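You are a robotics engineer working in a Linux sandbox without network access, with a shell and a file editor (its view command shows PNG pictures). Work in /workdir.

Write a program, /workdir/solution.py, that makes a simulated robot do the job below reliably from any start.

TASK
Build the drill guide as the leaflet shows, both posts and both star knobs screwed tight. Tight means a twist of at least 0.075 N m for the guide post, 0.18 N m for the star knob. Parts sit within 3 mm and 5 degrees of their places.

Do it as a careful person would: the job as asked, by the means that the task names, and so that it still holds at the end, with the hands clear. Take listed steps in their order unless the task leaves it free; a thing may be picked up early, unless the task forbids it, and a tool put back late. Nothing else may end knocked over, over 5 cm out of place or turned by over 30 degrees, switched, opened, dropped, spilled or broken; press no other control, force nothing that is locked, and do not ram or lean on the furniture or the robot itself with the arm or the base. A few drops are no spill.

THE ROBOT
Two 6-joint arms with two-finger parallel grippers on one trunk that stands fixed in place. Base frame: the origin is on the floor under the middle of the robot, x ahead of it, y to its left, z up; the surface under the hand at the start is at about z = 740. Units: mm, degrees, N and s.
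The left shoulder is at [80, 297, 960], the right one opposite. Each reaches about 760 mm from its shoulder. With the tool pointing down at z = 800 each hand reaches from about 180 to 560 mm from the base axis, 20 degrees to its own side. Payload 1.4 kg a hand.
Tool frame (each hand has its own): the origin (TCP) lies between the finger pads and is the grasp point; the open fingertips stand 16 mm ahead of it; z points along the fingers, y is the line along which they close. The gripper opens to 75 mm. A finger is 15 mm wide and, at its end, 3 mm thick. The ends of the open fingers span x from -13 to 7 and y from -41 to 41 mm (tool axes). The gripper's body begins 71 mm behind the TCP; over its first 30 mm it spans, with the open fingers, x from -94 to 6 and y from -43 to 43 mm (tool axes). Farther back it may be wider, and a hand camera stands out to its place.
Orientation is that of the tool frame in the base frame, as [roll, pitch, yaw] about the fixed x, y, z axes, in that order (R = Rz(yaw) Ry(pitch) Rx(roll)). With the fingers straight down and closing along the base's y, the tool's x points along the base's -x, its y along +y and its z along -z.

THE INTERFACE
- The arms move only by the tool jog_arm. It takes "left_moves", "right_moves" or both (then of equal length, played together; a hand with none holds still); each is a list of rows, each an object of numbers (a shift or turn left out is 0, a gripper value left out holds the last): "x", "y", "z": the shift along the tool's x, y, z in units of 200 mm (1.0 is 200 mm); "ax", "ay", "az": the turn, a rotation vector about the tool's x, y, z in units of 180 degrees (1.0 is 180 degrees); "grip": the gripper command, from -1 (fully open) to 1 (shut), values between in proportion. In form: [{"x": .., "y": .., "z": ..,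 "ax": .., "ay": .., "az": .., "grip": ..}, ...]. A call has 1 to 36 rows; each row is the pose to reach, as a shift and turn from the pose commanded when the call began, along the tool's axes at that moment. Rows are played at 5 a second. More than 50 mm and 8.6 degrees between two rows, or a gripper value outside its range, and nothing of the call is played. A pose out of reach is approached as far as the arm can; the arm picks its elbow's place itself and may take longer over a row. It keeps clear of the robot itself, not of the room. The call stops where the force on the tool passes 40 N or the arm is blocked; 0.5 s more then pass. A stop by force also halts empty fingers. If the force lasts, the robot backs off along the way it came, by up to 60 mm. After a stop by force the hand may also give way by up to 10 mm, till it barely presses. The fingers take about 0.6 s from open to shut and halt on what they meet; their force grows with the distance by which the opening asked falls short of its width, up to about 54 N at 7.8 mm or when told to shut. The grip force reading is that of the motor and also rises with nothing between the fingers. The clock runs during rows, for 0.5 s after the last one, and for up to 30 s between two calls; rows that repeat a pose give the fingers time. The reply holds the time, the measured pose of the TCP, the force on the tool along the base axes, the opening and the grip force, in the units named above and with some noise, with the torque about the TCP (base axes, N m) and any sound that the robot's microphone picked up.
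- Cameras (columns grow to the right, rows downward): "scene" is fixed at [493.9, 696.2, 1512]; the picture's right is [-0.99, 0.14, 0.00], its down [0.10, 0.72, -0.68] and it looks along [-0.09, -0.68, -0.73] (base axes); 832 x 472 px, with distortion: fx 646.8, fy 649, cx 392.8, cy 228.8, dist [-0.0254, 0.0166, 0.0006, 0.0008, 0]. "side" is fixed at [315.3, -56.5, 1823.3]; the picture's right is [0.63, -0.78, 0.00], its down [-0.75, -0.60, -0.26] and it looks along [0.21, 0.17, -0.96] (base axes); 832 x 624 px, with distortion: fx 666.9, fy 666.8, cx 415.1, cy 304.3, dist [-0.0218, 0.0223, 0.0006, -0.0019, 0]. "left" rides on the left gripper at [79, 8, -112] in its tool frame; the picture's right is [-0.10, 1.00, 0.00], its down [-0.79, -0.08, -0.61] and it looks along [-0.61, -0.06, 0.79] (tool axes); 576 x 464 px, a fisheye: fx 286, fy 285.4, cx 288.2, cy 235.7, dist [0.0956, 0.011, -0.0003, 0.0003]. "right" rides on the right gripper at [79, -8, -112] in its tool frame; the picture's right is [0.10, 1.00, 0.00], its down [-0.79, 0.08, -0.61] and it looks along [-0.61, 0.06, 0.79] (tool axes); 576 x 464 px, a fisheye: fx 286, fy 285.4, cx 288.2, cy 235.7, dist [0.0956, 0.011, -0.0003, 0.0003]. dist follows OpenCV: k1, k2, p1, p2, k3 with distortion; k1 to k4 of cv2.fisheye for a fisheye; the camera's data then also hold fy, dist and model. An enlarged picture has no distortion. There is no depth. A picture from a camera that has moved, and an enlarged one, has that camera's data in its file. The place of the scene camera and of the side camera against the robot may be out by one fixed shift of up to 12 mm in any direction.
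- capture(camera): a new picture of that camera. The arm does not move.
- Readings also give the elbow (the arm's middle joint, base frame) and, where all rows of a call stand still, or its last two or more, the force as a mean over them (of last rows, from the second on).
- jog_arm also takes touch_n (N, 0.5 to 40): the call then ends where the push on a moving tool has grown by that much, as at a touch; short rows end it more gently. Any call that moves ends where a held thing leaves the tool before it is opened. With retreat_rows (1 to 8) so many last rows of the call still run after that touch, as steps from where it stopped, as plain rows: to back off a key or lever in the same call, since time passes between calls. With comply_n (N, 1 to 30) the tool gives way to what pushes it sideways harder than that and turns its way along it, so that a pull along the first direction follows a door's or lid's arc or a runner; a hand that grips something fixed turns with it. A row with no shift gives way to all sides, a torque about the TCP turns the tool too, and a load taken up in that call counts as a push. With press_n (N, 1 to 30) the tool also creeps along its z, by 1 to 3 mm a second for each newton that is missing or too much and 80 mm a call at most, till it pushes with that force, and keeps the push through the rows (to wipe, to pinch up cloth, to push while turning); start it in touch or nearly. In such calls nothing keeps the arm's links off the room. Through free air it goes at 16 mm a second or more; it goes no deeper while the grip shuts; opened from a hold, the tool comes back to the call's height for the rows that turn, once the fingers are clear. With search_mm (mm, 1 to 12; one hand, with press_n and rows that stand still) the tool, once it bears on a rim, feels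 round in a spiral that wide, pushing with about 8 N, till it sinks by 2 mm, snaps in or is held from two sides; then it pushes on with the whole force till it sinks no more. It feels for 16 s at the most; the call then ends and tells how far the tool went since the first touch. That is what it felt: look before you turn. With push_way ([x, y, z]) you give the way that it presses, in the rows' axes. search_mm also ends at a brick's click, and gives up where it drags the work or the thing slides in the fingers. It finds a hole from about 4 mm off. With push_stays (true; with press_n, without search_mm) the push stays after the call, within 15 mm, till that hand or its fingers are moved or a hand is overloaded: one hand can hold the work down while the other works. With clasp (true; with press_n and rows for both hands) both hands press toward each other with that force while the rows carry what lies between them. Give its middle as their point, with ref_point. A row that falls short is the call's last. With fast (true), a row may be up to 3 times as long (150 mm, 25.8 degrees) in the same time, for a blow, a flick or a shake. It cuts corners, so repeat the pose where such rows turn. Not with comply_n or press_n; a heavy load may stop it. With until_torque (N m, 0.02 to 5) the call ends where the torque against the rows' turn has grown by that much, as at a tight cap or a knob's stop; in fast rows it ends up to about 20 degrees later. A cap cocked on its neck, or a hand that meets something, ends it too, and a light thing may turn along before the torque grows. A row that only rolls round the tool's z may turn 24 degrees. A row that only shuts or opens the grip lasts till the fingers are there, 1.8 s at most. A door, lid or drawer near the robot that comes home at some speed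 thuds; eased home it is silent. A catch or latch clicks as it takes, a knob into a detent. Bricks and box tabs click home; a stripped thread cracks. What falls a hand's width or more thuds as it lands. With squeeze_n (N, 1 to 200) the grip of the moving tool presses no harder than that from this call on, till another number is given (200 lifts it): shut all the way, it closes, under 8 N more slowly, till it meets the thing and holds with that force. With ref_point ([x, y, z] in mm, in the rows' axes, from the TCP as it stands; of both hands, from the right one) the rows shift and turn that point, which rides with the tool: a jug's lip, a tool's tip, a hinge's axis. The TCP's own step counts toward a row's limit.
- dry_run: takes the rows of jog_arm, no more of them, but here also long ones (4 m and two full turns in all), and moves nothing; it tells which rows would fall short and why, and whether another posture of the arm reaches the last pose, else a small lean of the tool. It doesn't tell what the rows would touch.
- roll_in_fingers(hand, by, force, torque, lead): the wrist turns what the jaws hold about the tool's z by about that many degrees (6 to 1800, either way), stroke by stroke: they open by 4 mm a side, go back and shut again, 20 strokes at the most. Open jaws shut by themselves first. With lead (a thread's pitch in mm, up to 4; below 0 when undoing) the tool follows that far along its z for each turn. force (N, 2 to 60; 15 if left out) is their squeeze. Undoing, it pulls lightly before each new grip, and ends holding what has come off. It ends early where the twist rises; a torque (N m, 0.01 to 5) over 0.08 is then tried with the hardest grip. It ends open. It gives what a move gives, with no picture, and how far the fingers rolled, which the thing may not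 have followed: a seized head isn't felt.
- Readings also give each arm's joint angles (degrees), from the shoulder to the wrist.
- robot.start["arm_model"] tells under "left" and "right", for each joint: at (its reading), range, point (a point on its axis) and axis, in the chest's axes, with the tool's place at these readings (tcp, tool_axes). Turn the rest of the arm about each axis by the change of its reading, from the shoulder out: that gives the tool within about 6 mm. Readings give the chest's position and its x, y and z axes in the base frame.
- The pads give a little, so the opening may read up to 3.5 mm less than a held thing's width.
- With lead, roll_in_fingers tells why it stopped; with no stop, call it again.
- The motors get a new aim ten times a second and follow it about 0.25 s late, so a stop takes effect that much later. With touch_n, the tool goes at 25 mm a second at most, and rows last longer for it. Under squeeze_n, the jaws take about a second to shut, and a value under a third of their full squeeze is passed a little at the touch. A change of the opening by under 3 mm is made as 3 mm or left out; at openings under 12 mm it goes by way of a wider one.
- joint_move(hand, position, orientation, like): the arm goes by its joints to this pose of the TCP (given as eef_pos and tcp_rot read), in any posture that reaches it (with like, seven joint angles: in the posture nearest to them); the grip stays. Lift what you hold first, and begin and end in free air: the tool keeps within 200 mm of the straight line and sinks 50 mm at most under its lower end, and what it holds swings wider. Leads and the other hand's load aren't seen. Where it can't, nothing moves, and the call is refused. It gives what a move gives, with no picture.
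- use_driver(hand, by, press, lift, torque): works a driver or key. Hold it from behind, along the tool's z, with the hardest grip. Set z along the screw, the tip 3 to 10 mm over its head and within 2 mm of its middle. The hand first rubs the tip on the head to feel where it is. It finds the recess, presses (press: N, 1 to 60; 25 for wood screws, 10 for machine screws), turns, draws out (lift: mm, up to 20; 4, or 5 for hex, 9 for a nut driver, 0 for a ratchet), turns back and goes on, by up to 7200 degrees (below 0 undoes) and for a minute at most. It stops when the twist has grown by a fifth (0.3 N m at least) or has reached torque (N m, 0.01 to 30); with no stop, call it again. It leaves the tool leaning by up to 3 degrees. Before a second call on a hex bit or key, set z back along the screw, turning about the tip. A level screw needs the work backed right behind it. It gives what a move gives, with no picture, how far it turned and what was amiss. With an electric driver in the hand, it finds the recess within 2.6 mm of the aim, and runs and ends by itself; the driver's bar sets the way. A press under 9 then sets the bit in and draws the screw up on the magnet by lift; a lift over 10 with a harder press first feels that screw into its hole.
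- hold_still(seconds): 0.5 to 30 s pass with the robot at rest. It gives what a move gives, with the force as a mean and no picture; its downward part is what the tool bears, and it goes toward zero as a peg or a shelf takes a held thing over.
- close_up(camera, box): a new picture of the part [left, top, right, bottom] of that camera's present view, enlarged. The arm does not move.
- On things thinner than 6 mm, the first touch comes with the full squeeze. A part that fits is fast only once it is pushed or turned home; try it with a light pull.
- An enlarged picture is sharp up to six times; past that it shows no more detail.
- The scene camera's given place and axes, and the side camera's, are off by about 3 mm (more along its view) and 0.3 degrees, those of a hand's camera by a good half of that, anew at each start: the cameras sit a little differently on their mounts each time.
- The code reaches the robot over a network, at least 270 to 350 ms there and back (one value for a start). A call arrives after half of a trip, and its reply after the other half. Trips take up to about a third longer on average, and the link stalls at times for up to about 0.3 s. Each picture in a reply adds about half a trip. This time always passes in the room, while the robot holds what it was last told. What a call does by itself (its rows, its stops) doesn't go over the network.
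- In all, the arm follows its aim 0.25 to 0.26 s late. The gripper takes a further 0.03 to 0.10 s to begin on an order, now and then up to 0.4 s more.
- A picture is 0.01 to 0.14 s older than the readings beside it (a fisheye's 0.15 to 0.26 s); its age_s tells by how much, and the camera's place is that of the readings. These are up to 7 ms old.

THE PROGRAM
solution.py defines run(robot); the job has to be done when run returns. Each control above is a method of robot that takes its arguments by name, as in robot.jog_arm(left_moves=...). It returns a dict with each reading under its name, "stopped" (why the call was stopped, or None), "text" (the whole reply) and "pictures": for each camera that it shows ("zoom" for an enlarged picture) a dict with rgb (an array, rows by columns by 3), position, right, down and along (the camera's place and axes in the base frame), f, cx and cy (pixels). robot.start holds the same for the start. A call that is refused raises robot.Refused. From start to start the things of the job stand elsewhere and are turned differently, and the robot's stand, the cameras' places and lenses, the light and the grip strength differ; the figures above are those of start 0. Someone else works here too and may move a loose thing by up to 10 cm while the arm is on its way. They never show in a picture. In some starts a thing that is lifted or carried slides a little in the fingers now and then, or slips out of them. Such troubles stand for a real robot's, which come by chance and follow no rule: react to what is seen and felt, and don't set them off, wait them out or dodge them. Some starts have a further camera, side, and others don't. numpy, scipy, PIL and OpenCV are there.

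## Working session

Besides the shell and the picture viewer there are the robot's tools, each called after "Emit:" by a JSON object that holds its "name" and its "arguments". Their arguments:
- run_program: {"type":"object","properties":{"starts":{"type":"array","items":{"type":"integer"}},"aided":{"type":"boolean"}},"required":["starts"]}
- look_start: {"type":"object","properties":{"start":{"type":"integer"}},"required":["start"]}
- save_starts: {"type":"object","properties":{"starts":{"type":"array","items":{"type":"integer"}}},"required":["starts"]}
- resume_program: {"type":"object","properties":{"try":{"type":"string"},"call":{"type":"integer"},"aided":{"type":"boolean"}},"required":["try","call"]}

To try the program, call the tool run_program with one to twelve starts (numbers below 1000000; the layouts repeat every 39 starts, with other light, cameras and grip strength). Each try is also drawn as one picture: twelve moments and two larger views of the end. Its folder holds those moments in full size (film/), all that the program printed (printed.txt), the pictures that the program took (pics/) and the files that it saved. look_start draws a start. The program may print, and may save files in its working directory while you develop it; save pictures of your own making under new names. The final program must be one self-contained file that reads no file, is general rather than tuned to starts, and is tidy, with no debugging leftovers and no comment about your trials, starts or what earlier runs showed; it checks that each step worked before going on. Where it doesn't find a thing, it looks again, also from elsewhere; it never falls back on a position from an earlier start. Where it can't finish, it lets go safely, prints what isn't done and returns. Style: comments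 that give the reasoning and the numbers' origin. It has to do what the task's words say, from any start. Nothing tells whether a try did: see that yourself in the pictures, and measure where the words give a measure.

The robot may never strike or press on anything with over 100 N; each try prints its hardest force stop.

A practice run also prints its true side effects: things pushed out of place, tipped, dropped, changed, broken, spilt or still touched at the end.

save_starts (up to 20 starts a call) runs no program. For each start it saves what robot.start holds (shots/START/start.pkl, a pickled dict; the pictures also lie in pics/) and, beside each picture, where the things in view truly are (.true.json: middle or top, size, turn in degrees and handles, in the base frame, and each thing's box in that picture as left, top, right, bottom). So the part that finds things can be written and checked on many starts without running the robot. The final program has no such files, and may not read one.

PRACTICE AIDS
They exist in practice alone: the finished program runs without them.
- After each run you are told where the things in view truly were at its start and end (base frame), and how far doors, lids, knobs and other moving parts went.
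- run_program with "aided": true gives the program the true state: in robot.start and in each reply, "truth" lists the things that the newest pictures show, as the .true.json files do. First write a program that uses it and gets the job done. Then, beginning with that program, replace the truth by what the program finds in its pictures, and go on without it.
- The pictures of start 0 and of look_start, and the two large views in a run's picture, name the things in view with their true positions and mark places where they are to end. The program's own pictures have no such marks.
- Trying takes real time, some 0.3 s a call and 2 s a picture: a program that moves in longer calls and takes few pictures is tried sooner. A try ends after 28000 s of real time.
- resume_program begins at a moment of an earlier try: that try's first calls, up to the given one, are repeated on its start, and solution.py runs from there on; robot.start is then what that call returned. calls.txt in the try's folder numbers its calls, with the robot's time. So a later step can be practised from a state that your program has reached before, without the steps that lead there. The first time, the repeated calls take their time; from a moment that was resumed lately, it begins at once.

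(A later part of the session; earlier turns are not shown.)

```bash
cd /workdir; cat src/c_motion.py
```

```text
# ---------------------------------------------------------------------------------------------
# Moving and looking
# ---------------------------------------------------------------------------------------------

class Failed(Exception):
    """A step that could not be done, or did not work."""


class Blocked(Failed):
    """A hand has no way to a pose; it has not moved."""


class Lost(Failed):
    """A thing is not where it was."""

    def __init__(self, thing, how="is no longer where it was"):
        super().__init__("the %s %s" % (thing.kind, how))
        self.kind, self.near = thing.kind, thing.middle
        thing.proof = 0.0


class Arm(Limb):
    """An arm with its hand: what it can reach, the room it takes up, and what it holds."""

    def __init__(self, belief, side, start):
        super().__init__(belief, side, start)
        self.aim = self.read        # the reading that the present command is expected to give
        self.held = None
        self.source = None          # the pose that the held part was taken from

    def as_read(self, T, exact=False):
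        """What the readings show when the tool is truly at T. If exact, the motor also goes through
        its backlash; with nothing to correct it rests in the middle, where its jitter does no harm."""
        q = self.solve(T)
        effect = self.effect if q is None else self.effects(q)
        read = T @ inv(step(effect @ self.errors))
        turn = self.swing_for(read) - self.swing - self.behind
        if exact and abs(turn) > 0.03 * DEG:
            read = read @ step(effect[:, 0] * np.sign(turn) * self.BACKLASH)
        return read

    def posture(self, T, spare=4):
        """Joint angles for the true pose T with that many degrees to spare at each limit, or None."""
        q = self.solve(self.as_read(T))
        if q is None or (np.abs(q - self.limits.mean(1)) > np.ptp(self.limits, axis=1) / 2 - spare * DEG).any():
            return None
        return q if self.bend(q) > self.LEAST_BEND + 2 * spare * DEG else None

    def pose_at(self, q):
        return self.forward(q)[0] @ step(self.effects(q) @ self.errors)

    def solids(self, q=None, gap=None):
        """The shapes of fingers, gripper, camera, wrist and forearm, each with its pose."""
        T, q = (self.pose, self.q) if q is None else (self.pose_at(q), q)
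        gap = self.gap if gap is None else gap
        _, axes, points = self.forward(q)
        roll = q[5] * (self.axes[5] @ self.tool[:3, 2]) / DEG
        along = unit(points[3] - points[2])
        return [(SHAPES["finger+"], T @ shift(y=gap / 2)), (SHAPES["finger-"], T @ shift(y=-gap / 2)),
                (SHAPES["gripper"], T), (SHAPES["camera"], T),
                (SHAPES["wrist"], T @ shift(x=-44) @ spun(-roll) @ shift(x=44)),
                (SHAPES["forearm"], pose(np.c_[axes[2], cross(along, axes[2]), along], points[2]))]


class Cell:
    """The robot, and the things that it knows of."""

    def __init__(self, robot):
        self.robot = robot
        self.belief = Belief()
        self.arms = [Arm(self.belief, side, robot.start) for side in ("left", "right")]
        self.fixtures = [(SHAPES["trunk"], chest_pose(robot.start))]
        self.fixtures += [(SHAPES["foot"], shift(*arm.shoulder)) for arm in self.arms]
        self.things = []
        self.random = np.random.default_rng(0)

    def other(self, arm):
        return self.arms[arm is self.arms[0]]

    def call(self, name, **arguments):
        try:
            reply = getattr(self.robot, name)(**arguments)
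        except self.robot.Refused as refusal:
            raise Failed("%s was refused: %s" % (name, refusal)) from refusal
        if "left_eef_pos" in reply:
            for arm in self.arms:
                arm.take(reply)
        return reply

    def of_kind(self, kind):
        return [thing for thing in self.things if thing.kind == kind]

    def family(self, thing):
        """The thing, what it stands in, and all else that stands in that."""
        return [t for t in self.things if t.root is thing.root]

    def forget(self, thing):
        self.things = [t for t in self.things if t is not thing]
        self.belief.forget(thing)

    # Moving ----------------------------------------------------------------------------------

    def jog(self, arm, aims, gap=None, pace=1.0, rest=1, free=True, **options):
        """Plays a path of poses, as they are read. Returns why it was stopped, or None."""
        grip = {} if gap is None else {"grip": float(np.clip(1 - gap / 37.5, -1, 1))}
        aims = list(aims)
        while aims:
            # A call has 36 rows at the most, and a rotation vector tells of less than half a turn.
            path = [arm.aim]
            while aims and len(path) + rest <= 36 and norm(difference(arm.aim, path[-1])[3:]) < 168 * DEG:
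                change = difference(path[-1], aims[0])
                n = int(max(norm(change[:3]) / 46, norm(change[3:]) / (8.4 * DEG)) / pace) + 1
                path.append(moved(path[-1], change / n) if n > 1 else aims.pop(0))
            rows = []
            for aim in path[1:] + path[-1:] * (0 if aims else rest):
                change = inv(arm.aim) @ aim
                numbers = np.r_[change[:3, 3] / 200, rotvec(change) / np.pi].tolist()
                rows.append(dict(zip(("x", "y", "z", "ax", "ay", "az"), numbers), **grip))
            swing = arm.swing
            reply = self.call("jog_arm", **{arm.side + "_moves": rows}, **options)
            arm.jolt(arm.swing - swing)
            arm.aim = path[-1]
            if reply["stopped"] or "press_n" in options:
                arm.aim = arm.read
            if arm.held and (arm.gap < 3 or "left the tool" in (reply["stopped"] or "")):
                part, arm.held = arm.held, None
                lost = Lost(part, "slipped out of the fingers")
                self.forget(part)
                raise lost
            if reply["stopped"]:
                return reply["stopped"]
        if free:
            # Part of a miss is the joints' friction, which stays; part is chance, which doesn't.
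            miss = difference(arm.aim, arm.read)
            arm.aim = moved(arm.aim, miss * (0.6 if norm(miss[:3]) < 2.5 else 1))
        return None

    def move(self, arm, T, **options):
        """A straight move to the true pose T."""
        if self.jog(arm, [arm.as_read(T, exact=True)], **options):
            raise Failed("the %s hand met something" % arm.side)

    def settle(self, arm, T, within=0.7, point=(0, 0, 0), tries=6, **options):
        """Goes to T and corrects until that point of the tool is so near its place sideways, and
        twice that in height: each move ends about 0.7 mm off, by chance."""
        for _ in range(tries):
            miss = apply(arm.pose, point) - apply(T, point)
            if norm(miss[:2]) < within and abs(miss[2]) < 2 * within and norm(difference(T, arm.pose)[3:]) < within * DEG:
                break
            self.move(arm, T, **options)

    def set_gap(self, arm, gap, **options):
        self.jog(arm, [arm.aim], gap, free=False, **options)

    def room(self, arm, q, gap=None, enough=40.0, close=(), alone=False, without=None):
        """How far the arm, in posture q, and what it holds keep from the things, the table, the
        trunk and, unless alone, the other arm. If things are named as close, the fingers and what they hold
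        may touch these and the table. One thing may be left out altogether."""
        solids = arm.solids(q, gap)
        front, body = solids[:2], solids[2:]
        if arm.held:
            front.append((arm.held.shape, body[0][1] @ arm.held.local))
        # The other arm is given 20 mm more, since the robot's own guard stops short of it.
        least = clearance(front + body, [] if alone else self.other(arm).solids(), enough + 20) - 20
        least = clearance(front + body, self.fixtures, least)
        for shape, T in body if close else front + body:
            least = min(least, (shape.skin @ T[2, :3]).min() + T[2, 3] - TABLE)
        things = [thing for thing in self.things if thing not in (arm.held, without)]
        least = clearance(body, [(thing.shape, thing.pose) for thing in things], least)
        return clearance(front, [(thing.shape, thing.pose) for thing in things if thing not in close], least)

    def route(self, arm, nodes, gap, margin):
        """The shortest chain of the postures from the first to the second that keeps the margin from
        everything, each with the length of its leg; None if there is none."""
        rooms = np.array([self.room(arm, q, gap) for q in nodes])
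        nodes = np.array([q for i, q in enumerate(nodes) if i < 2 or rooms[i] > min(margin, *rooms[:2])])
        places = np.array([arm.forward(q)[0][:3, 3] for q in nodes])
        # A turn of the wrist sweeps the camera, some 150 mm from the fingers.
        lengths = norm(places[:, None] - places) + 150 * norm(nodes[:, None, 3:] - nodes[:, 3:]) + 1

        @functools.cache
        def is_free(i, j):
            done = 0.0
            while done < lengths[i, j]:
                q = nodes[i] + (nodes[j] - nodes[i]) * done / lengths[i, j]
                # Near both ends there may be no more room than the ends themselves have.
                need = min(margin, *(rooms[:2] - 2 + 0.1 * norm(places[:2] - arm.forward(q)[0][:3, 3])))
                spare = self.room(arm, q, gap, margin + 35) - need
                if spare < 0:
                    return False
                done += spare + 6
            return True

        costs = lengths + 40
        for _ in range(250):
            before = dijkstra(costs, indices=0, return_predecessors=True)[1]
            if before[1] < 0:
                break
            chain = [1]
            while chain[0]:
                chain.insert(0, before[chain[0]])
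            legs = list(zip(chain, chain[1:]))
            blocked = next((leg for leg in legs if not is_free(*leg)), None)
            if blocked is None:
                return [(nodes[j], lengths[i, j]) for i, j in legs]
            costs[blocked] = costs[blocked[::-1]] = 0
        return None

    def travel(self, arm, goal, gap=None, persist=True):
        """Goes to the true pose goal by a way that keeps clear of everything. It tries points over
        and behind both ends first and, if it is to persist, random postures near them after that."""
        end = arm.posture(goal, 2)
        if end is None or self.room(arm, end, gap) < 0:
            raise Blocked("the %s hand can't get there" % arm.side)
        ends, vias = [arm.q, end], []
        for T, rise, back in itertools.product((arm.pose, goal), (0, 40, 90, 150, 220), (0, 60, 150)):
            home = unit((arm.shoulder - T[:3, 3]) * [1, 1, 0])
            vias.append(arm.posture(shift(*(rise * UP + back * home)) @ T) if rise or back else None)
        for azimuth, far in itertools.product(np.array([-50, -20, 10, 40]) * np.sign(arm.shoulder[1]), (300, 450)):
            point = apply(spun(azimuth), [far, 0, 0]) + [*arm.shoulder[:2], 1060]
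            vias.append(arm.posture(tool_pose(point, azimuth, 25)))
        for margin in (18, 14, 10, 7) if persist else (18,):
            chain = self.route(arm, ends + [q for q in vias if q is not None], max(gap or 0, arm.gap), margin)
            if chain:
                break
            vias += [arm.posture(arm.pose_at(q + self.random.normal(0, size * DEG, 6)))
                     for q in ends for size in (4, 8, 16, 25) * 4]
        else:
            raise Blocked("no free way for the %s hand" % arm.side)
        aims, start = [], arm.q
        for q, length in chain:
            aims += [arm.forward(between)[0] for between in np.linspace(start, q, int(length / 45) + 2)[1:]]
            start = q
        self.note("travel", arm.side, len(chain), len(aims), goal[:3, 3], margin)  # DBG
        stopped = self.jog(arm, aims, gap)
        if stopped:
            raise Failed("the %s hand was stopped on its way: %s" % (arm.side, stopped))

    # Looking ---------------------------------------------------------------------------------

    def blockers(self, arm, thing):
        """What may hide the thing from this arm's camera."""
        return (arm.solids()[:3] + self.other(arm).solids() + self.fixtures
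                + [(other.shape, other.pose) for other in self.things if other is not thing])

    def picture(self, arm, points=None, border=12.0):
        """A view from the hand's camera; enlarged round the points, if they fill only a part of it."""
        # A picture is a little older than the readings, and the arm may still be settling.
        self.belief.loosen(arm, np.r_[np.zeros(len(arm.ERRORS) - 6), spread(0.15, 0.15, 0.03, 0.03)])
        box = None
        if points is not None:
            points = apply(inv(arm.camera.pose), points)
            pixels = arm.lens.project(points)
            size = np.array([arm.lens.width, arm.lens.height])
            low, high = pixels.min(0).clip(0, size), pixels.max(0).clip(0, size)
            # Enlargements are sharp up to six times, which is a box of 96 pixels.
            side = int(max(96, (high - low).max() + 2 * border * arm.lens.f[0] / norm(points).min()))
            if side < 380:
                corner = np.clip((low + high - side) / 2, 0, size - side).astype(int)
                box = np.r_[corner, corner + side].tolist()
        if box:
            picture = self.call("close_up", camera=arm.side, box=box)["pictures"]["zoom"]
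        else:
            picture = self.call("capture", camera=arm.side)["pictures"][arm.side]
        return View(picture, arm)

    def fit(self, view, things, least=0.4, doubts=()):
        """Corrects the places of the things by a view; returns those that were found in it. What is
        not where it was believed is sought again as if it had gone as far as each of the doubts."""
        found = []
        for thing in things:
            # A hand sees what it holds from so near that a right match gets 0.55 and more.
            enough = max(least, 0.5 * (thing.parent is view.arm))
            for doubt in (0, *doubts):
                before = self.belief.saved()
                if doubt:
                    thing.doubt(doubt)
                fit = Fit(view, thing, functools.partial(self.blockers, view.arm, thing)).run()
                share = fit.count and fit.colour_share()  # DBG
                good = (fit.support > max(enough, least + 0.1 * bool(doubt)) and fit.surprise < 7
                        and fit.count > 14 and fit.colour_share() > 0.4)
                fit.count and self.note("  fit", view.arm.side, thing.kind, "sup %.2f n %d sur %.1f col %.2f" % (fit.support, fit.count, fit.surprise, share), ("DOUBT%d" % doubt if doubt else "") + str(good).replace("True", "ok" if doubt else "True"))  # DBG
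                if good:
                    fit.keep()
                    found.append(thing)
                    break
                self.belief.restore(before)
                # If something else of the same piece has been found, the piece has not moved.
                if fit.count < 40 or any(t.root is thing.root for t in found):
                    break
            thing.support, thing.missed = fit.support, not good and fit.count > 100
            thing.proof = max(thing.proof, fit.support) if good else thing.proof * np.exp(-fit.count / 120)
        self.draw(view, things, found)  # DBG
        return found

    def look(self, arm, things, around=None, border=12.0, doubts=()):
        """Looks at the things, or at these points of them, and returns those that were found."""
        if around is None:
            around = np.vstack([apply(thing.pose, thing.shape.skin) for thing in things])
        return self.fit(self.picture(arm, around, border), things, doubts=doubts)

    def calibrate(self, arm):
        """Finds the camera's true place on the hand from the outline of the open fingers."""
        fingers = [Thing(self.belief, kind, arm, shift(y=side * arm.gap / 2), spread(0.25, 0.25, 0.2, 0.2))
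                   for kind, side in (("finger+", 1), ("finger-", -1))]
        view = self.picture(arm, np.vstack([apply(f.pose, [(0, 0, 16), (0, 10, -15), (0, -10, -15)])
                                            for f in fingers]), 5)
        for finger in fingers:
            before = self.belief.saved()
            fit = Fit(view, finger, list).run()
            if fit.support > 0.4:
                fit.keep()
            else:
                self.belief.restore(before)
            self.note("  finger", fit.support, fit.surprise, difference(arm.mount, arm.camera.local) * [1, 1, 1, 57, 57, 57])  # DBG
```

```bash
cd /workdir; cat src/d_finding.py
```

```text
# ---------------------------------------------------------------------------------------------
# Finding the things on the table
# ---------------------------------------------------------------------------------------------

COUNTS = {"base": 1, "carriage": 1, "yoke": 1, "insert": 1, "seat": 2, "knob": 2, "spring": 2,
          "rack": 1, "bush": 1, "post": 2}
RACK_SLOTS = (("post", 0, 6), ("post", -65, 6), ("bush", 60, 14))   # x along the rack, and z
REST_HEIGHT = 14.0      # of the carriage's lowest point, as it lies on its rest
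# The tilts at which a part may come to lie after a fall: leaning on something, on its side, upside
# down. Springs and the yoke are the same either way up.
FALLEN = {"base": [], "carriage": [90], "yoke": [], "insert": [25, 90, 155, 180], "seat": [25, 90, 155, 180],
          "knob": [55, 90, 180], "spring": [90], "bush": [80, 180], "post": [90]}
SURE = 0.5              # chance likenesses seldom get a support this high
REACH = 750.0           # beyond this from both shoulders nothing can be picked up

# Poses to look from: x, y (to the hand's own side), azimuth and tilt. The camera sees from about
# the tilt to 40 degrees beyond it, so the first two cover the table's near and far half.
LOOKOUTS = ((360, 215, 0, 8), (450, 200, 0, 26), (400, 60, -20, 15), (400, 400, 0, 15),
            (290, 250, 0, 0), (480, 60, -25, 30), (480, 380, 20, 30))
LOOKOUT_HEIGHT = 1030.0     # 85 mm over the finished guide


class Finder(Cell):
    def in_reach(self, points):
        far = np.min([norm((points - arm.shoulder)[..., :2]) for arm in self.arms], 0)
        return (far < REACH) & (points[..., 0] > 120)

    def loose(self, kind):
        """The things of that kind that are neither built in nor held."""
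        return [t for t in self.of_kind(kind) if not t.fitted and t.parent not in self.arms]

    def all_found(self, kind):
        return len(self.of_kind(kind)) == COUNTS[kind] and all(t.proof > SURE for t in self.loose(kind))

    def unexplained(self, view, points, seen):
        """Which of the points show neither the robot nor a thing that is surely there."""
        arm, eye = view.arm, view.arm.camera.pose[:3, 3]
        known = [(t.shape, t.pose) for t in self.things
                 if t in seen or t.root.proof > SURE or t.parent in seen + self.arms or t.kind == "rest"]
        return ~(hidden(points, eye, arm.solids()[:3], 3) | hidden(points, eye, known, 4)
                 | hidden(points, eye, self.other(arm).solids(), 25))

    def amid_table(self, view, patch, seen):
        """Whether mostly table shows round a patch of the picture. Round the leaflet's drawings it
        doesn't: the table keeps its tint within 0.12 even in shadow, and paper is 0.18 or more off."""
        inner, outer = (cv2.dilate(np.uint8(patch), np.ones((size, size))) for size in (5, 15))
        ring = np.argwhere(outer > inner)
        ring = ring[self.unexplained(view, view.on_level(ring[:, ::-1], TABLE), seen)]
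        return (norm(view.tint[tuple(ring.T)] - view.arm.table_tint) < 0.15).sum() >= 0.5 * len(ring)

    def blob_guesses(self, view, mask, kinds, seen, fallen):
        """Takes the largest unexplained patch that has the size of one of these kinds out of the
        mask, and returns each kind that it might be, with its pose."""
        mask[rows, columns] = self.unexplained(view, view.on_level(np.c_[columns, rows], TABLE), seen)
        count, labels = cv2.connectedComponents(cv2.morphologyEx(np.uint8(mask), cv2.MORPH_CLOSE, np.ones((3, 3))))
        sizes = np.bincount(labels.ravel())
        for label in sorted((i for i in range(1, count) if sizes[i] > 20), key=lambda i: -sizes[i]):
            blob, guesses = np.argwhere(labels == label)[:, ::-1], []
            for kind in kinds:
                shape, postures = SHAPES[kind], [(0, 0)]
                if kind == fallen:
                    postures += [(0, 3)] + [(turn, tilt) for tilt in FALLEN[kind]
                                            for turn in range(0, 360, 30 if tilt < 180 else 360)]
                for turn, tilt in postures:
                    raised = shift(z=REST_HEIGHT * (kind == "carriage" and not tilt))
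                    level = apply(raised @ shape.resting(UP, 0, tilt), shape.coloured)[:, 2].mean()
                    spots = view.on_level(blob, level)[:, :2]
                    longest = np.linalg.eigh(np.cov(spots.T))[1][:, 1]
                    T = raised @ shape.resting(spots.mean(0), heading(longest) + turn, tilt)
                    area = ConvexHull(view.pixels_of(apply(T, shape.coloured))).volume
                    if self.in_reach(T[:3, 3]) and 0.2 < len(blob) / area < 1.7:
                        guesses.append((kind, T))
            # The carriage is raised, and may show against the leaflet.
            if guesses and ("carriage" in kinds or self.amid_table(view, labels == label, seen)):
                mask[labels == label] = False
                return guesses
        return []

    def rack_guesses(self, view, seen):
        """The rack is of the table's own colour, so it is sought by its outline: the picture is laid
        flat at the heights of its top and its foot, and a rectangle is slid over both."""
        cell, half = 3.0, 36
        length, width, height = 2 * SHAPES["rack"].bounds[1]
        grid = np.stack(np.meshgrid(np.arange(200, 860, cell), np.arange(-600, 600, cell), TABLE), 3)[:, :, 0]
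        slopes = []
        for z in (height, 0):
            points = grid.reshape(-1, 3) + z * UP
            pixels = view.pixels_of(points)
            usable = view.within(pixels, 8)
            usable[usable] = self.unexplained(view, points[usable], seen)
            flat = cv2.remap(view.log.mean(2), np.float32(pixels).reshape(len(grid), -1, 2), None, cv2.INTER_LINEAR)
            slopes.append([cv2.Sobel(flat, -1, *order) / 8 * usable.reshape(flat.shape) for order in ((1, 0), (0, 1))])
        scores = np.zeros((45, *grid.shape[:2]))
        for i, (turn, sides) in itertools.product(range(45), ((0, (length, width)), (90, (width, length)))):
            T, lines = spun(4 * i + turn), np.zeros((2 * half + 1,) * 2, np.float32)
            for side in (-1, 1):
                ends = apply(T, np.c_[np.array([(-1, side), (1, side)]) * sides / 2, [0, 0]])
                cv2.line(lines, *np.round(ends[:, :2] / cell + half).astype(int).tolist(), 1.0)
            lines *= sides[0] / (length + width) / lines.sum()
            for weight, (gx, gy) in zip((1, 0.5), slopes):
                clear = (np.abs(gx * T[0, 1] + gy * T[1, 1]) - np.abs(gx * T[0, 0] + gy * T[1, 0])).clip(0)
                scores[i] += weight * cv2.filter2D(np.float32(clear / (clear + 0.03)), -1, lines)
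        best = scores.max(0) * self.in_reach(grid)
        for _ in range(3):
            at = np.unravel_index(best.argmax(), best.shape)
            self.note("  rack guess", grid[at], 4 * scores.argmax(0)[at], best[at])  # DBG
            if best[at] > 0.25:
                yield [("rack", shift(*grid[at]) @ spun(4 * scores.argmax(0)[at] + turn)) for turn in (0, 180)]
            best[norm(grid - grid[at]) < 15] = 0

    def enter(self, kind, T, seen):
        """Lists a thing at a rough pose: as a known one that was near there, as the least sure one if
        all of its kind are known already, and else as a new one. Returns it and what stands in it."""
        sigma = spread(100, 0.1, 0.05, {"rack": 3, "knob": 15}.get(kind, 8) * bool(SHAPES[kind].period))
        if lean(T) > 1:     # it has fallen, and may lie on something
            sigma = spread(100, 4, 3, 3 if kind == "post" else 10)
        near = [t for t in self.loose(kind) if t not in seen and norm(t.pose[:3, 3] - T[:3, 3]) < 25]
        if near or len(self.of_kind(kind)) == COUNTS[kind]:
            thing = min(near or self.loose(kind), key=lambda t: t.proof)
            thing.proof *= not near
            flipped = kind == "base" and thing.pose[:3, 0] @ T[:3, 0] < 0
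            thing.put(None, T @ spun(180 * flipped), np.zeros(6))
        else:
            thing = Thing(self.belief, kind, None, T, np.zeros(6))
            self.things = self.things + [thing] + [
                Thing(self.belief, part, thing, shift(x, 0, z), spread(0.7, 0.3, 1.5 * (part == "post"), 0))
                for part, x, z in RACK_SLOTS if kind == "rack"]
        thing.loosen(sigma)
        return [thing] + [t for t in self.things if t.parent is thing]

    def identify(self, arm, guesses, seen):
        """Tries the guesses in one enlarged picture. Enters the best and returns it, if it matches."""
        points = [apply(T, SHAPES[kind].skin) for kind, T in guesses]
        points += [apply(T, [(-65, 0, POST_LENGTH)]) for kind, T in guesses if kind == "rack"]
        view = self.picture(arm, np.vstack(points), 15)
        best, things = (0, None), self.things
        for kind, T in guesses:
            # With more freedom a fallen thing fits a little better, and only a dropped one is likely to lie.
            dropped = len(self.of_kind(kind)) < COUNTS[kind]
            handicap = 0.05 * (lean(T) > 1) + 0.15 * (lean(T) > 1 and not dropped)
            with self.belief.trial():
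                group = self.enter(kind, T, seen)
                least = max(0.42, group[0].proof + 0.08)
                found = self.fit(view, group if kind == "rack" else group[:1], 0.3)
                support = sum(t.support for t in found) / (len(group) if kind == "rack" else 1)
                self.note("  try", kind, T[:2, 3], "%.0f %.2f" % (lean(T), support))  # DBG
                if group[0] in found and support > max(least, best[0] + handicap):
                    best = support - handicap, (kind, T)
            self.things = things
        if best[1] is None:
            return []
        kind, T = best[1]
        group = self.enter(kind, T, seen)
        self.fit(view, group, 0.3)
        [self.tell(t) for t in group]  # DBG
        if kind == "carriage" and lean(T) < 1:
            for rest in self.of_kind("rest"):
                self.forget(rest)
            self.things = self.things + [
                Thing(self.belief, "rest", None, shift(z=-REST_HEIGHT) @ group[0].pose, np.zeros(6))]
        return group

    def scan(self, arm, fallen=None):
        """Looks over the table: checks the known things, and enters new and moved ones. One kind may
        be named that is also sought lying."""
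        view = self.picture(arm)
        if arm.table_tint is None:
            # From a lookout, the middle of the picture's upper half is nearly all table.
            arm.table_tint = np.median(view.tint[60:200, 160:420], (0, 1))
        standing = [t for t in self.things if t.kind != "rest" and t.parent not in self.arms]
        seen = self.fit(view, sorted(standing, key=lambda t: (t.kind != "base", t.parent is not None)))

        def seek(*kinds):
            mask = view.painted(SHAPES[kinds[0]].colour)
            for _ in range(6):
                wanted = [kind for kind in kinds if not self.all_found(kind)]
                guesses = wanted and self.blob_guesses(view, mask, wanted, seen, fallen)
                if not guesses:
                    break
                seen.extend(self.identify(arm, guesses, seen))

        # The base comes first: its outline also tells how the camera truly stands to the table.
        seek("base", "carriage")
        for kind in ("yoke", "insert", "seat"):
            seek(kind)
        if all(rack.missed and len(self.family(rack)) > 1 for rack in self.of_kind("rack")):
            for guesses in self.rack_guesses(view, seen):
                seen += self.identify(arm, guesses, seen)
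                if any(t.kind == "rack" for t in seen):
                    break
        seek("knob", "spring", *{fallen} & {"bush", "post"})

    def lookouts(self):
        """The arms and poses to look over the table from."""
        for x, y, azimuth, tilt in LOOKOUTS:
            for arm in self.arms[::-1]:
                side = np.sign(arm.shoulder[1])
                yield arm, tool_pose((x, y * side, LOOKOUT_HEIGHT), azimuth * side, tilt)

    def park(self, arm):
        """Takes the hand out of the other's way, high up at its own side."""
        side = np.sign(arm.shoulder[1])
        T = tool_pose((330, 400 * side, LOOKOUT_HEIGHT), 20 * side, 10)
        if norm(arm.pose[:3, 3] - T[:3, 3]) > 30:
            self.travel(arm, T)

    def go_looking(self, arm, T):
        """Goes to a lookout; False if there is no room."""
        q = arm.posture(T, 0)
        if q is None or self.room(arm, q, alone=True) < 25:
            return False
        with contextlib.suppress(Blocked):
            if self.room(arm, q) < 30:
                self.park(self.other(arm))
            self.travel(arm, T, None if arm.held else 75)
            return True
        return False

    def survey(self):
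        """Finds all things, from as many lookouts as it takes."""
        for i, (arm, T) in enumerate(self.lookouts()):
            if i >= 4 and all(self.all_found(kind) for kind in COUNTS if kind != "rack"):
                break
            if self.go_looking(arm, T):
                if arm.table_tint is None:
                    self.calibrate(arm)
                self.scan(arm)

    def search(self, kind, near):
        """Looks for all loose things of that kind from one lookout after another, the nearest first."""
        def distance(lookout):
            return norm(apply(lookout[1], (-100, 0, 260))[:2] - near[:2])

        for arm, T in sorted(self.lookouts(), key=distance):
            if self.go_looking(arm, T):
                self.scan(arm, kind)
            if self.all_found(kind):
                return
        gone = [thing for thing in self.loose(kind) if thing.proof < SURE / 2]
        if gone == self.loose(kind):
            raise Failed("the %s is nowhere to be seen" % kind)
        for thing in gone:
            self.forget(thing)
```

```bash
cd /workdir; cat src/e_hands.py
```

```text
# ---------------------------------------------------------------------------------------------
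# Taking parts and putting them in place
# ---------------------------------------------------------------------------------------------

TILTS = (0, 10, 20, 28, 36, 44, 52, 60)
ALL_ROUND = range(0, 360, 10)
ACROSS = [a + b for a in (0, 180) for b in range(-50, 51, 10)]      # fingers clear of the two posts
CREEP = 3.3     # mm that a press of 6 N or more goes through free air in each row but the first


class Grip:
    """How a kind of part is held: its width between the pads, how high over its foot the fingers
    end, the squeeze, the hand's best tilt, and the ways that it may point in the part's frame.
    A part that has fallen over is held at one of the waists, which are heights over its foot."""

    def __init__(self, width, low, squeeze, waists, tilt=10, azimuths=ALL_ROUND, lobes=0, flat=0):
        self.width, self.low, self.squeeze, self.waists = width, low, squeeze, waists
        self.tilt, self.azimuths = tilt, azimuths
        # Six-sided things: how much wider they are over their corners, and an azimuth that meets two
        # flats. Taken at another, they turn in the fingers.
        self.lobes, self.flat = lobes, flat
        self.opening = min(width + lobes + 14, 75)

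    def holds(self, gap):
        """Whether fingers that stopped at this gap are on the part. The pads give by up to 3.5 mm."""
        return self.width - 4 < gap < self.width + self.lobes + 2

    def way(self, azimuth, tilt, height=None):
        """The tool's pose in the part's frame."""
        c, s = np.cos(tilt * DEG), np.sin(tilt * DEG)
        if height is None and self.low is None:     # a post: its top is to stay 13 mm from the gripper
            height = POST_LENGTH - 46 / c - TIP[2] * c
        elif height is None:    # the fingertip's lowest corner is 4 mm beyond TIP and 6 mm aside
            height = self.low + 4 * c + 6 * s
        return tool_pose(UP * height, azimuth, tilt) @ shift(*-TIP)

    def choices(self, T):
        """The cost, and the arguments for way(), of each hold on a part in the pose T; cheapest first."""
        if lean(T) < 12:
            holds = itertools.product(self.azimuths, TILTS, [None])
        else:
            # The fingers have to close level, and to come from above.
            slopes = {a: abs((T @ spun(a))[2, 1]) for a in self.azimuths}
            level = [a for a in slopes if slopes[a] < max(0.1, min(slopes.values()) + 0.01)]
            holds = [hold for hold in itertools.product(level, range(-180, 180, 6), self.waists)
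                     if (T @ self.way(*hold))[2, 2] < -0.55]
        costs = [(((tilt - self.tilt) / 12) ** 2 + bool(self.lobes) * (((azimuth - self.flat + 30) % 60 - 30) / 7) ** 2,
                  (azimuth, tilt, height)) for azimuth, tilt, height in holds]
        return sorted(costs, key=lambda pair: pair[0])


# At a tilt of 10 degrees a push from below goes through the wrist's axes. At other tilts the soft
# wrist gives way, and the part is carried sideways. Seats and springs want more tilt: with it the
# hand can take them farther down their posts.
GRIPS = {
    "base": Grip(57.7, 10.2, 54, [], 8, ACROSS),    # by the rim round its pocket
    "insert": Grip(44, 13.5, 35, [12, 18]), "bush": Grip(18.8, 22.5, 40, [25]),
    "post": Grip(12, None, 45, [90]), "seat": Grip(26, 2.5, 25, [7], 30), "spring": Grip(19.4, 28, 18, [32], 20),
    "carriage": Grip(10, 89, 54, [96], 15, lobes=1.5, flat=30),     # by its shank
    "yoke": Grip(71.7, 3, 40, [8], 10, ACROSS),
    "knob": Grip(25.5, 7, 35, [13], lobes=4),
}


class Place:
    """Where a part belongs, in the frame of the base. Coming down, the part has to pass narrow gates:
    each is the height of a rim in the work, and the play that the part has there. They stand at
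    each x in mouths, and meet the part at under above its foot. A threaded part stands short of
    home by thread until it is screwed."""

    def __init__(self, base, kind, x, z, gates, mouths=None, under=0.0, thread=0.0):
        self.base, self.kind, self.local = base, kind, shift(x, 0, z)
        self.under, self.thread = under, thread
        self.gates = [(level - z - under, play) for level, play in gates]
        self.entry = self.gates[0][0]
        self.mouths = [shift(m, 0, gates[0][0]) for m in mouths or [x]]
        self.turns = (0, 180) if mouths else ALL_ROUND
        self.falls = kind in ("seat", "spring")     # it is let go on its post, and slides home
        self.part, self.tries, self.done = None, 0, False

    @property
    def pose(self):
        return self.base.pose @ self.local

    def watched(self):
        """For each mouth, the corners of the space round it."""
        corners = list(itertools.product((-13, 13), (-13, 13), (-10, 22)))
        return [apply(self.base.pose @ mouth, corners) for mouth in self.mouths]

    def miss(self, part):
        """How far the part is from here: mm sideways, mm above, and degrees of lean."""
        T = inv(self.pose) @ part.pose
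        return norm(T[:2, 3]), T[2, 3], lean(T)


class Hands(Finder):
    # Planning --------------------------------------------------------------------------------

    def ease(self, arm, poses, gap, close):
        """How well the arm can work at all these poses: 0 with 14 mm of room, a straight wrist and
        a bent elbow. With the elbow nearly straight, its play puts the hand 5 mm off, unseen."""
        postures = [arm.posture(T) for T in poses]
        if any(q is None for q in postures):
            return -np.inf
        room = min(self.room(arm, q, gap, 14, close, alone=True) for q in postures)
        if room < 2:
            return -np.inf
        q = postures[0]
        cramped = any(arm.posture(T, 8) is None for T in poses)
        stretched = max(4.5 - min(arm.bend(q) for q in postures) / (10 * DEG), 0)
        return 6 * np.log(room / 14) - 1.5 * abs(q[5]) - 2 * abs(q[4] - np.pi / 2) - 2 * cramped - stretched ** 2

    def ease_of_taking(self, arm, part, T):
        """For the tool at the pose T."""
        close = [part, part.parent] + self.of_kind("rest") * (part.kind == "carriage")
        return self.ease(arm, [T, shift(z=35) @ T], GRIPS[part.kind].opening, close)

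    def ease_of_putting(self, part, place, arm, way):
        """For the tool at that pose in the frame of the place."""
        close = [part] + [t for t in self.family(place.base)
                          if t.kind != "post" or abs(t.local[0, 3] - place.local[0, 3]) < 70]
        heights = place.entry + 22, place.entry - 45 if place.falls else 0
        return self.ease(arm, [shift(z=h) @ place.pose @ way for h in heights], GRIPS[part.kind].opening, close)

    def plan(self, part, ease_of_leaving, turns):
        """The best score, arm and pose of the tool in the part's frame, for taking the part and leaving
        it elsewhere with one of these turns about its own axis; and that turn."""
        grip, best = GRIPS[part.kind], (-np.inf, None, None, None)
        for arm in sorted(self.arms, key=lambda a: norm(a.shoulder - part.middle)):
            @functools.cache
            def leaving(*hold):
                return ease_of_leaving(arm, grip.way(*hold))

            for cost, (azimuth, tilt, height) in grip.choices(part.pose):
                if -cost - 1 < best[0]:
                    break
                way = grip.way(azimuth, tilt, height)
                score = self.ease_of_taking(arm, part, part.pose @ way) - cost
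                if score > best[0]:
                    ease, turn = max((leaving((azimuth + turn) % 360, tilt, height), turn) for turn in turns)
                    if score + ease > best[0]:
                        best = score + ease, arm, way, turn
                        hold = azimuth, tilt, height  # DBG
            if best[0] > -8:
                break
        best[1] and self.note("plan", part.kind, best[1].side, best[0], hold)  # DBG
        return best

    def watch_from_aside(self, helper, points, things, keep_off):
        """Brings the free hand's camera to see the points from another side than the working hand's,
        whose shapes at work are keep_off. False, with the hand parked, if there is no such place."""
        middle = points.mean(0)
        first = unit((middle - self.other(helper).camera.pose[:3, 3]) * [1, 1, 0])
        solids = self.other(helper).solids() + self.fixtures
        solids += [(t.shape, t.pose) for t in self.things if t not in things]
        rated = []
        for azimuth, dip, far in itertools.product(range(-120, 121, 12), (15, 25, 38, 52), (220, 275, 330, 390)):
            way = apply(spun(azimuth), [np.cos(dip * DEG), 0, -np.sin(dip * DEG)])
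            # The points are to appear 20 degrees above the picture's middle, clear of the fingers.
            T = tool_pose((0, 0, 0), azimuth, 90 - dip - 18)
            T = shift(*(middle - far * way - apply(T, helper.mount[:3, 3]))) @ T
            q = helper.posture(T)
            if q is not None and q[2] < 148 * DEG:      # folded farther, the arm meets the trunk
                across = abs(cross(first, unit(way * [1, 1, 0]))[2])
                rated.append((min(across, 0.95) - abs(dip - 25) / 150 - far / 600 - 0.05 * abs(q[5])
                              - hidden(points, middle - far * way, solids).mean(), T, q))
        blocked = []
        for _, T, q in sorted(rated, key=lambda r: -r[0]):
            if (len(blocked) < 5 and all(norm(q - other) > 25 * DEG for other in blocked)
                    and self.room(helper, q, 75) > 25 and clearance(helper.solids(q, 75), keep_off, 45) >= 45):
                with contextlib.suppress(Blocked):
                    self.travel(helper, T, 75, persist=False)
                    self.note("viewpoint", _, q / DEG)  # DBG
                    return True
                blocked.append(q)
        self.note("no viewpoint")  # DBG
        self.park(helper)
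        return False

    # Taking and setting down -----------------------------------------------------------------

    @staticmethod
    def way_out(part, T):
        """Tall things are come at and left along the fingers, as their tops are in the way above."""
        tall = part.kind in ("post", "spring") or (part.kind == "seat" and part.root.kind == "base")
        return -T[:3, 2] if tall else UP

    def back_off(self, arm, part, distance=30):
        self.move(arm, shift(*(distance * self.way_out(part, arm.pose))) @ arm.pose, pace=0.3)

    def check_hold(self, arm):
        """Measures anew how the part lies in the fingers, where it may have slid. False if it can't be seen."""
        arm.held.doubt(1.5)
        return bool(self.look(arm, [arm.held], border=20, doubts=(4, 12)))

    def release(self, arm):
        part, arm.held = arm.held, None
        self.set_gap(arm, GRIPS[part.kind].opening, rest=2)

    def grasp(self, arm, part, way):
        """Takes the part with the tool at that pose in the part's frame, and lifts it clear."""
        grip, expected = GRIPS[part.kind], part.middle
        out = self.way_out(part, part.pose @ way)
        self.park(self.other(arm))
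        self.travel(arm, shift(*(50 * out)) @ part.pose @ way, grip.opening)
        # It, or something beside it, may have been moved while the hand was on its way.
        part.loosen(spread(1 if part.parent else 3, 0, 0, 2 * bool(part.shape.period)))
        self.scan(arm)
        if not self.look(arm, [part], border=25):
            raise Lost(part)
        if norm(part.middle - expected) > 25 or self.ease_of_taking(arm, part, part.pose @ way) == -np.inf:
            raise Failed("things have moved round the %s" % part.kind)
        for height, within, pace in ((20, 1.2, 0.5), (0, 0.8, 0.3)):
            self.settle(arm, shift(*(height * out)) @ part.pose @ way, within, pace=pace)
            if not self.look(arm, [part], doubts=(2,)) and part.missed:
                self.back_off(arm, part, 50 - height)
                raise Lost(part)
        self.settle(arm, part.pose @ way, 1.5, pace=0.3)
        self.tell(part)  # DBG
        self.note("at grasp", difference(part.pose @ way, arm.pose) * [1, 1, 1, 57, 57, 57], arm.force)  # DBG
        self.set_gap(arm, 0, squeeze_n=grip.squeeze)
        self.note("closed", arm.gap, self.reply[arm.side + "_gripper_force"], arm.force)  # DBG
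        if not grip.holds(arm.gap):
            self.set_gap(arm, grip.opening)
            self.back_off(arm, part, 50)
            raise Lost(part, "did not come between the fingers")
        out = part.pose[:3, 2] if part.parent else UP
        part.hand_over(arm)
        arm.held, arm.source = part, part.pose
        self.belief.loosen(part, spread(0.8, 0.5, 0.7, 2 * bool(part.shape.period)))
        self.move(arm, shift(*(45 * out)) @ arm.pose, pace=0.3, rest=2)
        self.check_hold(arm)
        self.note("lifted", arm.gap, arm.force, difference(inv(way), part.local) * [1, 1, 1, 57, 57, 57])  # DBG
        self.tell(part)  # DBG

    def lower(self, arm, goal, force=6):
        """Creeps down to the true pose goal, or until the hand pushes with that force."""
        for _ in range(5):
            before = arm.read
            path = arm.as_read(goal)[:3, 3] - before[:3, 3]
            depth = min(-path[2], 60)
            self.jog(arm, [arm.aim], rest=max(round(depth / CREEP), 1), press_n=force,
                     push_way=(unit(path) @ before[:3, :3]).tolist())
            self.note("  lower", depth, difference(before, arm.read) * [1, 1, 1, 57, 57, 57], arm.force)  # DBG
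            gone = before[2, 3] - arm.read[2, 3]
            if gone < 15 or -path[2] - gone < 12:
                break

    def set_down(self, arm, T):
        """Leaves the held part in the pose T, on the table or on what it was taken from."""
        part = arm.held
        self.travel(arm, shift(z=32) @ T @ inv(part.local))
        self.check_hold(arm)
        self.settle(arm, shift(z=32) @ T @ inv(part.local), pace=0.3, tries=2)
        self.lower(arm, shift(z=-10) @ T @ inv(part.local))
        self.release(arm)
        if 3 < lean(T) < 25:    # let go at a slant, a squat part rights itself
            T = part.shape.resting(apply(T, part.shape.bounds[0]), heading(T[:, 0]), 0)
        part.put(None, T, np.zeros(6))
        part.loosen(spread(4, 0.1, 0.05, 3 * bool(part.shape.period)) if lean(T) < 25 else spread(6, 1, 1.5, 8))
        self.back_off(arm, part, 50)
        if not self.look(arm, [part], border=25, doubts=(8,)):
            raise Lost(part)
        self.tell(part)  # DBG

    def carry(self, part, poses):
        """Takes the part to that of the poses on the table which is easiest for the hands, turned
        about its own axis in any way that leaves it the same. False if none can be reached."""
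        def plan(T):
            def ease(arm, way):
                return self.ease_of_taking(arm, part, T @ way) if abs((T @ way)[2, 1]) < 0.15 else -np.inf

            return *self.plan(part, ease, (0, 180) if part.shape.period == 180 else ALL_ROUND), T

        _, arm, way, turn, T = max(map(plan, poses), key=lambda p: p[0])
        if arm:
            self.grasp(arm, part, way)
            self.set_down(arm, T @ spun(turn))
        return bool(arm)

    # Putting ---------------------------------------------------------------------------------

    def guides(self, place):
        """The parts of the work that show best where the place is."""
        kinds = ("base", "post", "yoke") if place.mouths[0][2, 3] > POST_LENGTH else ("base", "insert")
        return [t for t in self.family(place.base) if t.kind in kinds]

    def put(self, arm, place):
        """Brings the held part over its place, lines it up by both hands' cameras, lowers it and lets go."""
        part, base, helper, guides = arm.held, place.base, self.other(arm), self.guides(place)
        # After a try that failed, the hand comes from a somewhat other side.
        ease, turn = max((self.ease_of_putting(part, place, arm, spun(turn) @ inv(part.local))
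                          + self.random.normal(0, min(place.tries, 1)), turn) for turn in place.turns)
        place.tries += 1
        if ease == -np.inf or (place.tries > 2 and part.missed):
            self.set_down(arm, arm.source)
            raise Failed("the %s lay too badly in the fingers" % part.kind)

        def goal(height):
            return shift(z=height) @ place.pose @ spun(turn) @ inv(part.local)

        def tell(tag):  # DBG
            T = inv(place.pose @ spun(turn)) @ part.pose  # DBG
            self.note("  " + tag, T[:3, 3], rotvec(T) / DEG, "F", arm.force, "gap", arm.gap)  # DBG

        def aside():
            """The worst sideways miss of the part at the mouths."""
            T = inv(place.pose @ spun(turn)) @ part.pose
            ends = np.array([(mouth[0, 3] - place.local[0, 3], 0, place.under) for mouth in place.mouths])
            return norm((apply(T, ends) - ends)[:, :2]).max()

        def above():
            return place.miss(part)[1]

        def overview(looking):
            """Whether the work was seen."""
            found = [t for eye in looking for t in self.look(eye, guides + [part], border=20, doubts=(4, 12))]
            return any(t in guides for t in found)

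        def line_up(gate, play):
            self.settle(arm, goal(gate + 9), 1.5, apply(part.local, place.under * UP), pace=0.3)
            if gate == place.entry:
                for eye, points in itertools.product(eyes, place.watched()):
                    self.look(eye, guides + [part], points, 20, (3,))
            tell("seen")  # DBG
            # A joint that reverses sticks for a while and bends the path. So every correction is
            # made on the way down, and the hand goes up again if the last one is not enough.
            for height in (6, 3.8, 2.4, 1.2, 9, 6, 3.8, 2.4, 1.2):
                self.move(arm, goal(gate + height), pace=0.3)
                self.note("    step", height, "%.2f %.2f" % (aside(), above() - gate))  # DBG
                if above() < gate + 3.5 and aside() < play / 2:
                    break
            tell("hover")  # DBG

        self.travel(arm, goal(place.entry + 22))
        if not self.check_hold(arm):
            raise Failed("the %s can't be made out in the fingers" % part.kind)
        base.doubt(1)
        eyes, seen = [arm], overview([arm])
        postures = [arm.posture(goal(h), -10) for h in (place.entry, max(place.entry - 100, 0))]
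        at_work = [solid for q in postures if q is not None for solid in arm.solids(q)]
        if self.watch_from_aside(helper, np.vstack(place.watched()), guides + [part], at_work):
            eyes.append(helper)
            seen |= overview([helper])
        if not seen:
            raise Lost(base)
        lowest = place.thread
        if place.falls:
            # The hand can follow only until the top of the post nears the gripper.
            lowest = place.gates[-1][0] - 6
            while (q := arm.posture(goal(lowest - 2), 2)) is not None and self.room(arm, q, None, 10, guides) > 7:
                lowest -= 2
        gates = list(place.gates)
        for attempt in itertools.count():
            gate, play = gates[0]
            line_up(gate, play)
            self.lower(arm, goal(gates[1][0] + 14 if gates[1:] else lowest - 8 * (not place.falls)))
            tell("down")  # DBG
            if gates[1:] and above() < gate - 8:
                gates.pop(0)
                continue
            if place.falls and not gates[1:]:
                # If it has caught on the post's shoulder, it tips in once it is free.
                self.note("  CAUGHT" if above() > gate - 4 else "  passed")  # DBG
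                if above() > gate - 4:
                    self.move(arm, shift(z=2) @ arm.pose, pace=0.3)
                break
            base.doubt(1 + aside() / 2)
            part.doubt(1)
            seen = overview(eyes)
            tell("checked")  # DBG
            if (seen and not gates[1:] and above() < max(gate - 5, (gate + lowest) / 2)
                    and aside() < 4 and place.miss(part)[2] < 4):
                if above() > lowest + 3:
                    # It is in, and rubs: the hand goes to where the part now points, and pushes harder.
                    # What is still short of home after that slides there once it is let go.
                    self.note("  RUBS", above())  # DBG
                    self.move(arm, goal(above()), pace=0.3)
                    self.lower(arm, goal(lowest - 8), 10)
                    tell("pushed")  # DBG
                break
            self.note("  STUCK", above())  # DBG
            if not seen or aside() > 4 or attempt > 7:
                self.move(arm, shift(z=max(place.entry + 22 - above(), 0)) @ arm.pose, pace=0.3)
                raise Failed("the %s would not go in" % part.kind) if seen else Lost(base)
            self.move(arm, shift(z=max(gate + 12 - above(), 0)) @ arm.pose, pace=0.3)
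            base.doubt(0.7)
            part.doubt(0.7)
        self.release(arm)
        part.put(base, place.local @ shift(z=place.thread) @ spun(turn), np.zeros(6))
        base.doubt(1)
        self.back_off(arm, part)
        self.confirm(place, part, eyes)

    def confirm(self, place, part, eyes):
        """Looks whether the part that was let go has settled in its place, or hangs at a gate."""
        poses = [part.local] + [shift(z=gate - place.thread) @ part.local for gate, _ in place.gates if gate > 15]
        sigma = spread(0.7, 1.5, 1.5, 2 * bool(part.shape.period))
        points = np.vstack([apply(place.base.pose @ T, part.shape.skin) for T in poses[:1] + poses[-1:]])
        views = [self.picture(eye, points, 25) for eye in eyes]
        for view in views:
            self.fit(view, self.guides(place), doubts=(4,))
        supports = []
        for T in poses:
            with self.belief.trial():
                part.put(place.base, T, sigma)
                supports.append(sum(part.support for view in views if self.fit(view, [part])))
        part.put(place.base, poses[np.argmax(supports)], sigma)
        for view in views:
            self.fit(view, [part])
        off, above, tilt = place.miss(part)
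        self.note("released", supports, np.array(place.miss(part)), self.true(part))  # DBG
        if not any(supports):
            lost = Lost(part, "is not in its place")
            self.forget(part)
            raise lost
        if off > 3 or above > place.thread + 3 or tilt > 6:
            raise Failed("the %s has not settled in its place" % part.kind)
        place.part, part.fitted = part, True

    # Screwing --------------------------------------------------------------------------------

    def sweep(self, arm, place):
        """The best strokes round the part's axis: their score, tilt, first azimuth and length."""
        part, grip, best = place.part, GRIPS[place.kind], (0, 0, 0, 0)
        close = [part] + [t for t in self.family(place.base) if t.kind == "yoke"]
        for tilt in TILTS[:5]:
            poses = [shift(*place.pose[:3, 3]) @ grip.way(a, tilt) for a in ALL_ROUND]
            postures = [arm.posture(T) for T in poses]
            free = [q is not None and arm.posture(shift(z=35) @ T) is not None and arm.bend(q) > 35 * DEG
                    and self.room(arm, q, grip.opening, 16, close, True, part) > 15 for T, q in zip(poses, postures)]
            for i in np.flatnonzero(free):
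                n = 0
                while n < 16 and free[i - n - 1]:
                    n += 1
                roll = abs(postures[i - n // 2][5])
                best = max(best, (10 * n - 2.5 * abs(tilt - 10) - 10 * roll, tilt, 10 * i, 10 * n))
        return best

    def screw(self, place, pitch, tight, squeeze):
        """Turns the part clockwise, stroke by stroke, until it is home and the fingers slip on it."""
        part, grip = place.part, GRIPS[place.kind]
        (_, tilt, first, span), arm = max(((self.sweep(arm, place), arm) for arm in self.arms), key=lambda s: s[0])
        self.note("sweep", arm.side, tilt, first, span)  # DBG
        if span < 30:
            raise Failed("no room to turn the %s" % part.kind)
        helper, guides = self.other(arm), [t for t in self.family(place.base) if t.kind in ("base", "yoke")]

        def way(turned):
            return shift(*place.pose[:2, 3], part.pose[2, 3]) @ grip.way(first - turned, tilt)

        def arc(start, end):
            return [arm.as_read(way(a)) for a in np.linspace(start, end, 2 + int(abs(end - start) / 7.9))[1:]]

        def stroke(length, **options):
            """Grips, turns, lets go and goes back. Returns how far it turned before a stop, or None."""
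            place.base.doubt(1.2)
            self.belief.loosen(part, spread(0.05, 0.4, 0.1, 30 * bool(part.shape.period)))
            if not self.look(arm, guides + [part], doubts=(5,)):
                self.back_off(arm, part)
                raise Lost(place.base)
            self.settle(arm, way(0), 1.2, TIP, pace=0.5)
            self.set_gap(arm, 0, squeeze_n=squeeze, rest=0)
            if not grip.holds(arm.gap):
                self.set_gap(arm, grip.opening)
                self.back_off(arm, part)
                raise Failed("the fingers did not close on the %s" % part.kind)
            before = arm.pose
            stopped = self.jog(arm, arc(0, length), rest=0, press_n=8, push_way=(-arm.read[2, :3]).tolist(), **options)
            turned = -difference(before, arm.pose)[5] / DEG
            self.note("stroke", squeeze, "%.0f" % turned, bool(stopped), self.reply[arm.side + "_wrist_torque"][2], "dz %.1f" % (arm.pose[2, 3] - before[2, 3]), "gap", arm.gap, "left %.2f" % place.miss(part)[1], self.true(part), self.true(place.base))  # DBG
            self.jog(arm, [arm.aim] + arc(turned, 0), grip.opening, rest=0)
            part.local = part.local @ shift(z=-np.clip(place.miss(part)[1], 0, pitch * turned / 360)) @ spun(-turned)
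            return turned if stopped else None

        def is_home():
            """Twice the twist may also stop the hand early in the thread, so the height is measured anew."""
            self.belief.loosen(part, spread(0, 1.5, 0, 0))
            for eye in eyes:
                self.look(eye, guides + [part], foot, 20, (4,))
            self.note("  home?", place.miss(part)[1], part.support)  # DBG
            return place.miss(part)[1] < 2

        self.park(helper)
        self.travel(arm, shift(*(30 * self.way_out(part, way(0)))) @ way(0), grip.opening)
        at_work = [solid for a in np.linspace(0, span, 7) for solid in arm.solids(arm.posture(way(a), -10))]
        foot = apply(place.pose, list(itertools.product((-16, 16), (-16, 16), (-5, 25))))
        eyes = [arm] + [helper] * self.watch_from_aside(helper, foot, guides + [part], at_work)
        stops = 0
        for _ in range(int(1.5 * place.thread / pitch * 360 / span) + 5):
            turned = stroke(span, until_torque=tight)
            stops = 0 if turned is None else stops + 1 if turned < 45 else 1
            if stops >= 2 and is_home():
                break
        else:
            if not is_home():
                self.back_off(arm, part)
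                raise Failed("the %s does not go down its thread" % part.kind)
        # The torque reading is too rough to trust alone. Fingers that slip at this squeeze give
        # about twice the twist that is asked, and the thread bears much more.
        for _ in range(2):
            stroke(min(span, 65 if grip.lobes else 40))
        self.back_off(arm, part)
        self.note("screwed", np.array(place.miss(part)), self.true(part))  # DBG
```

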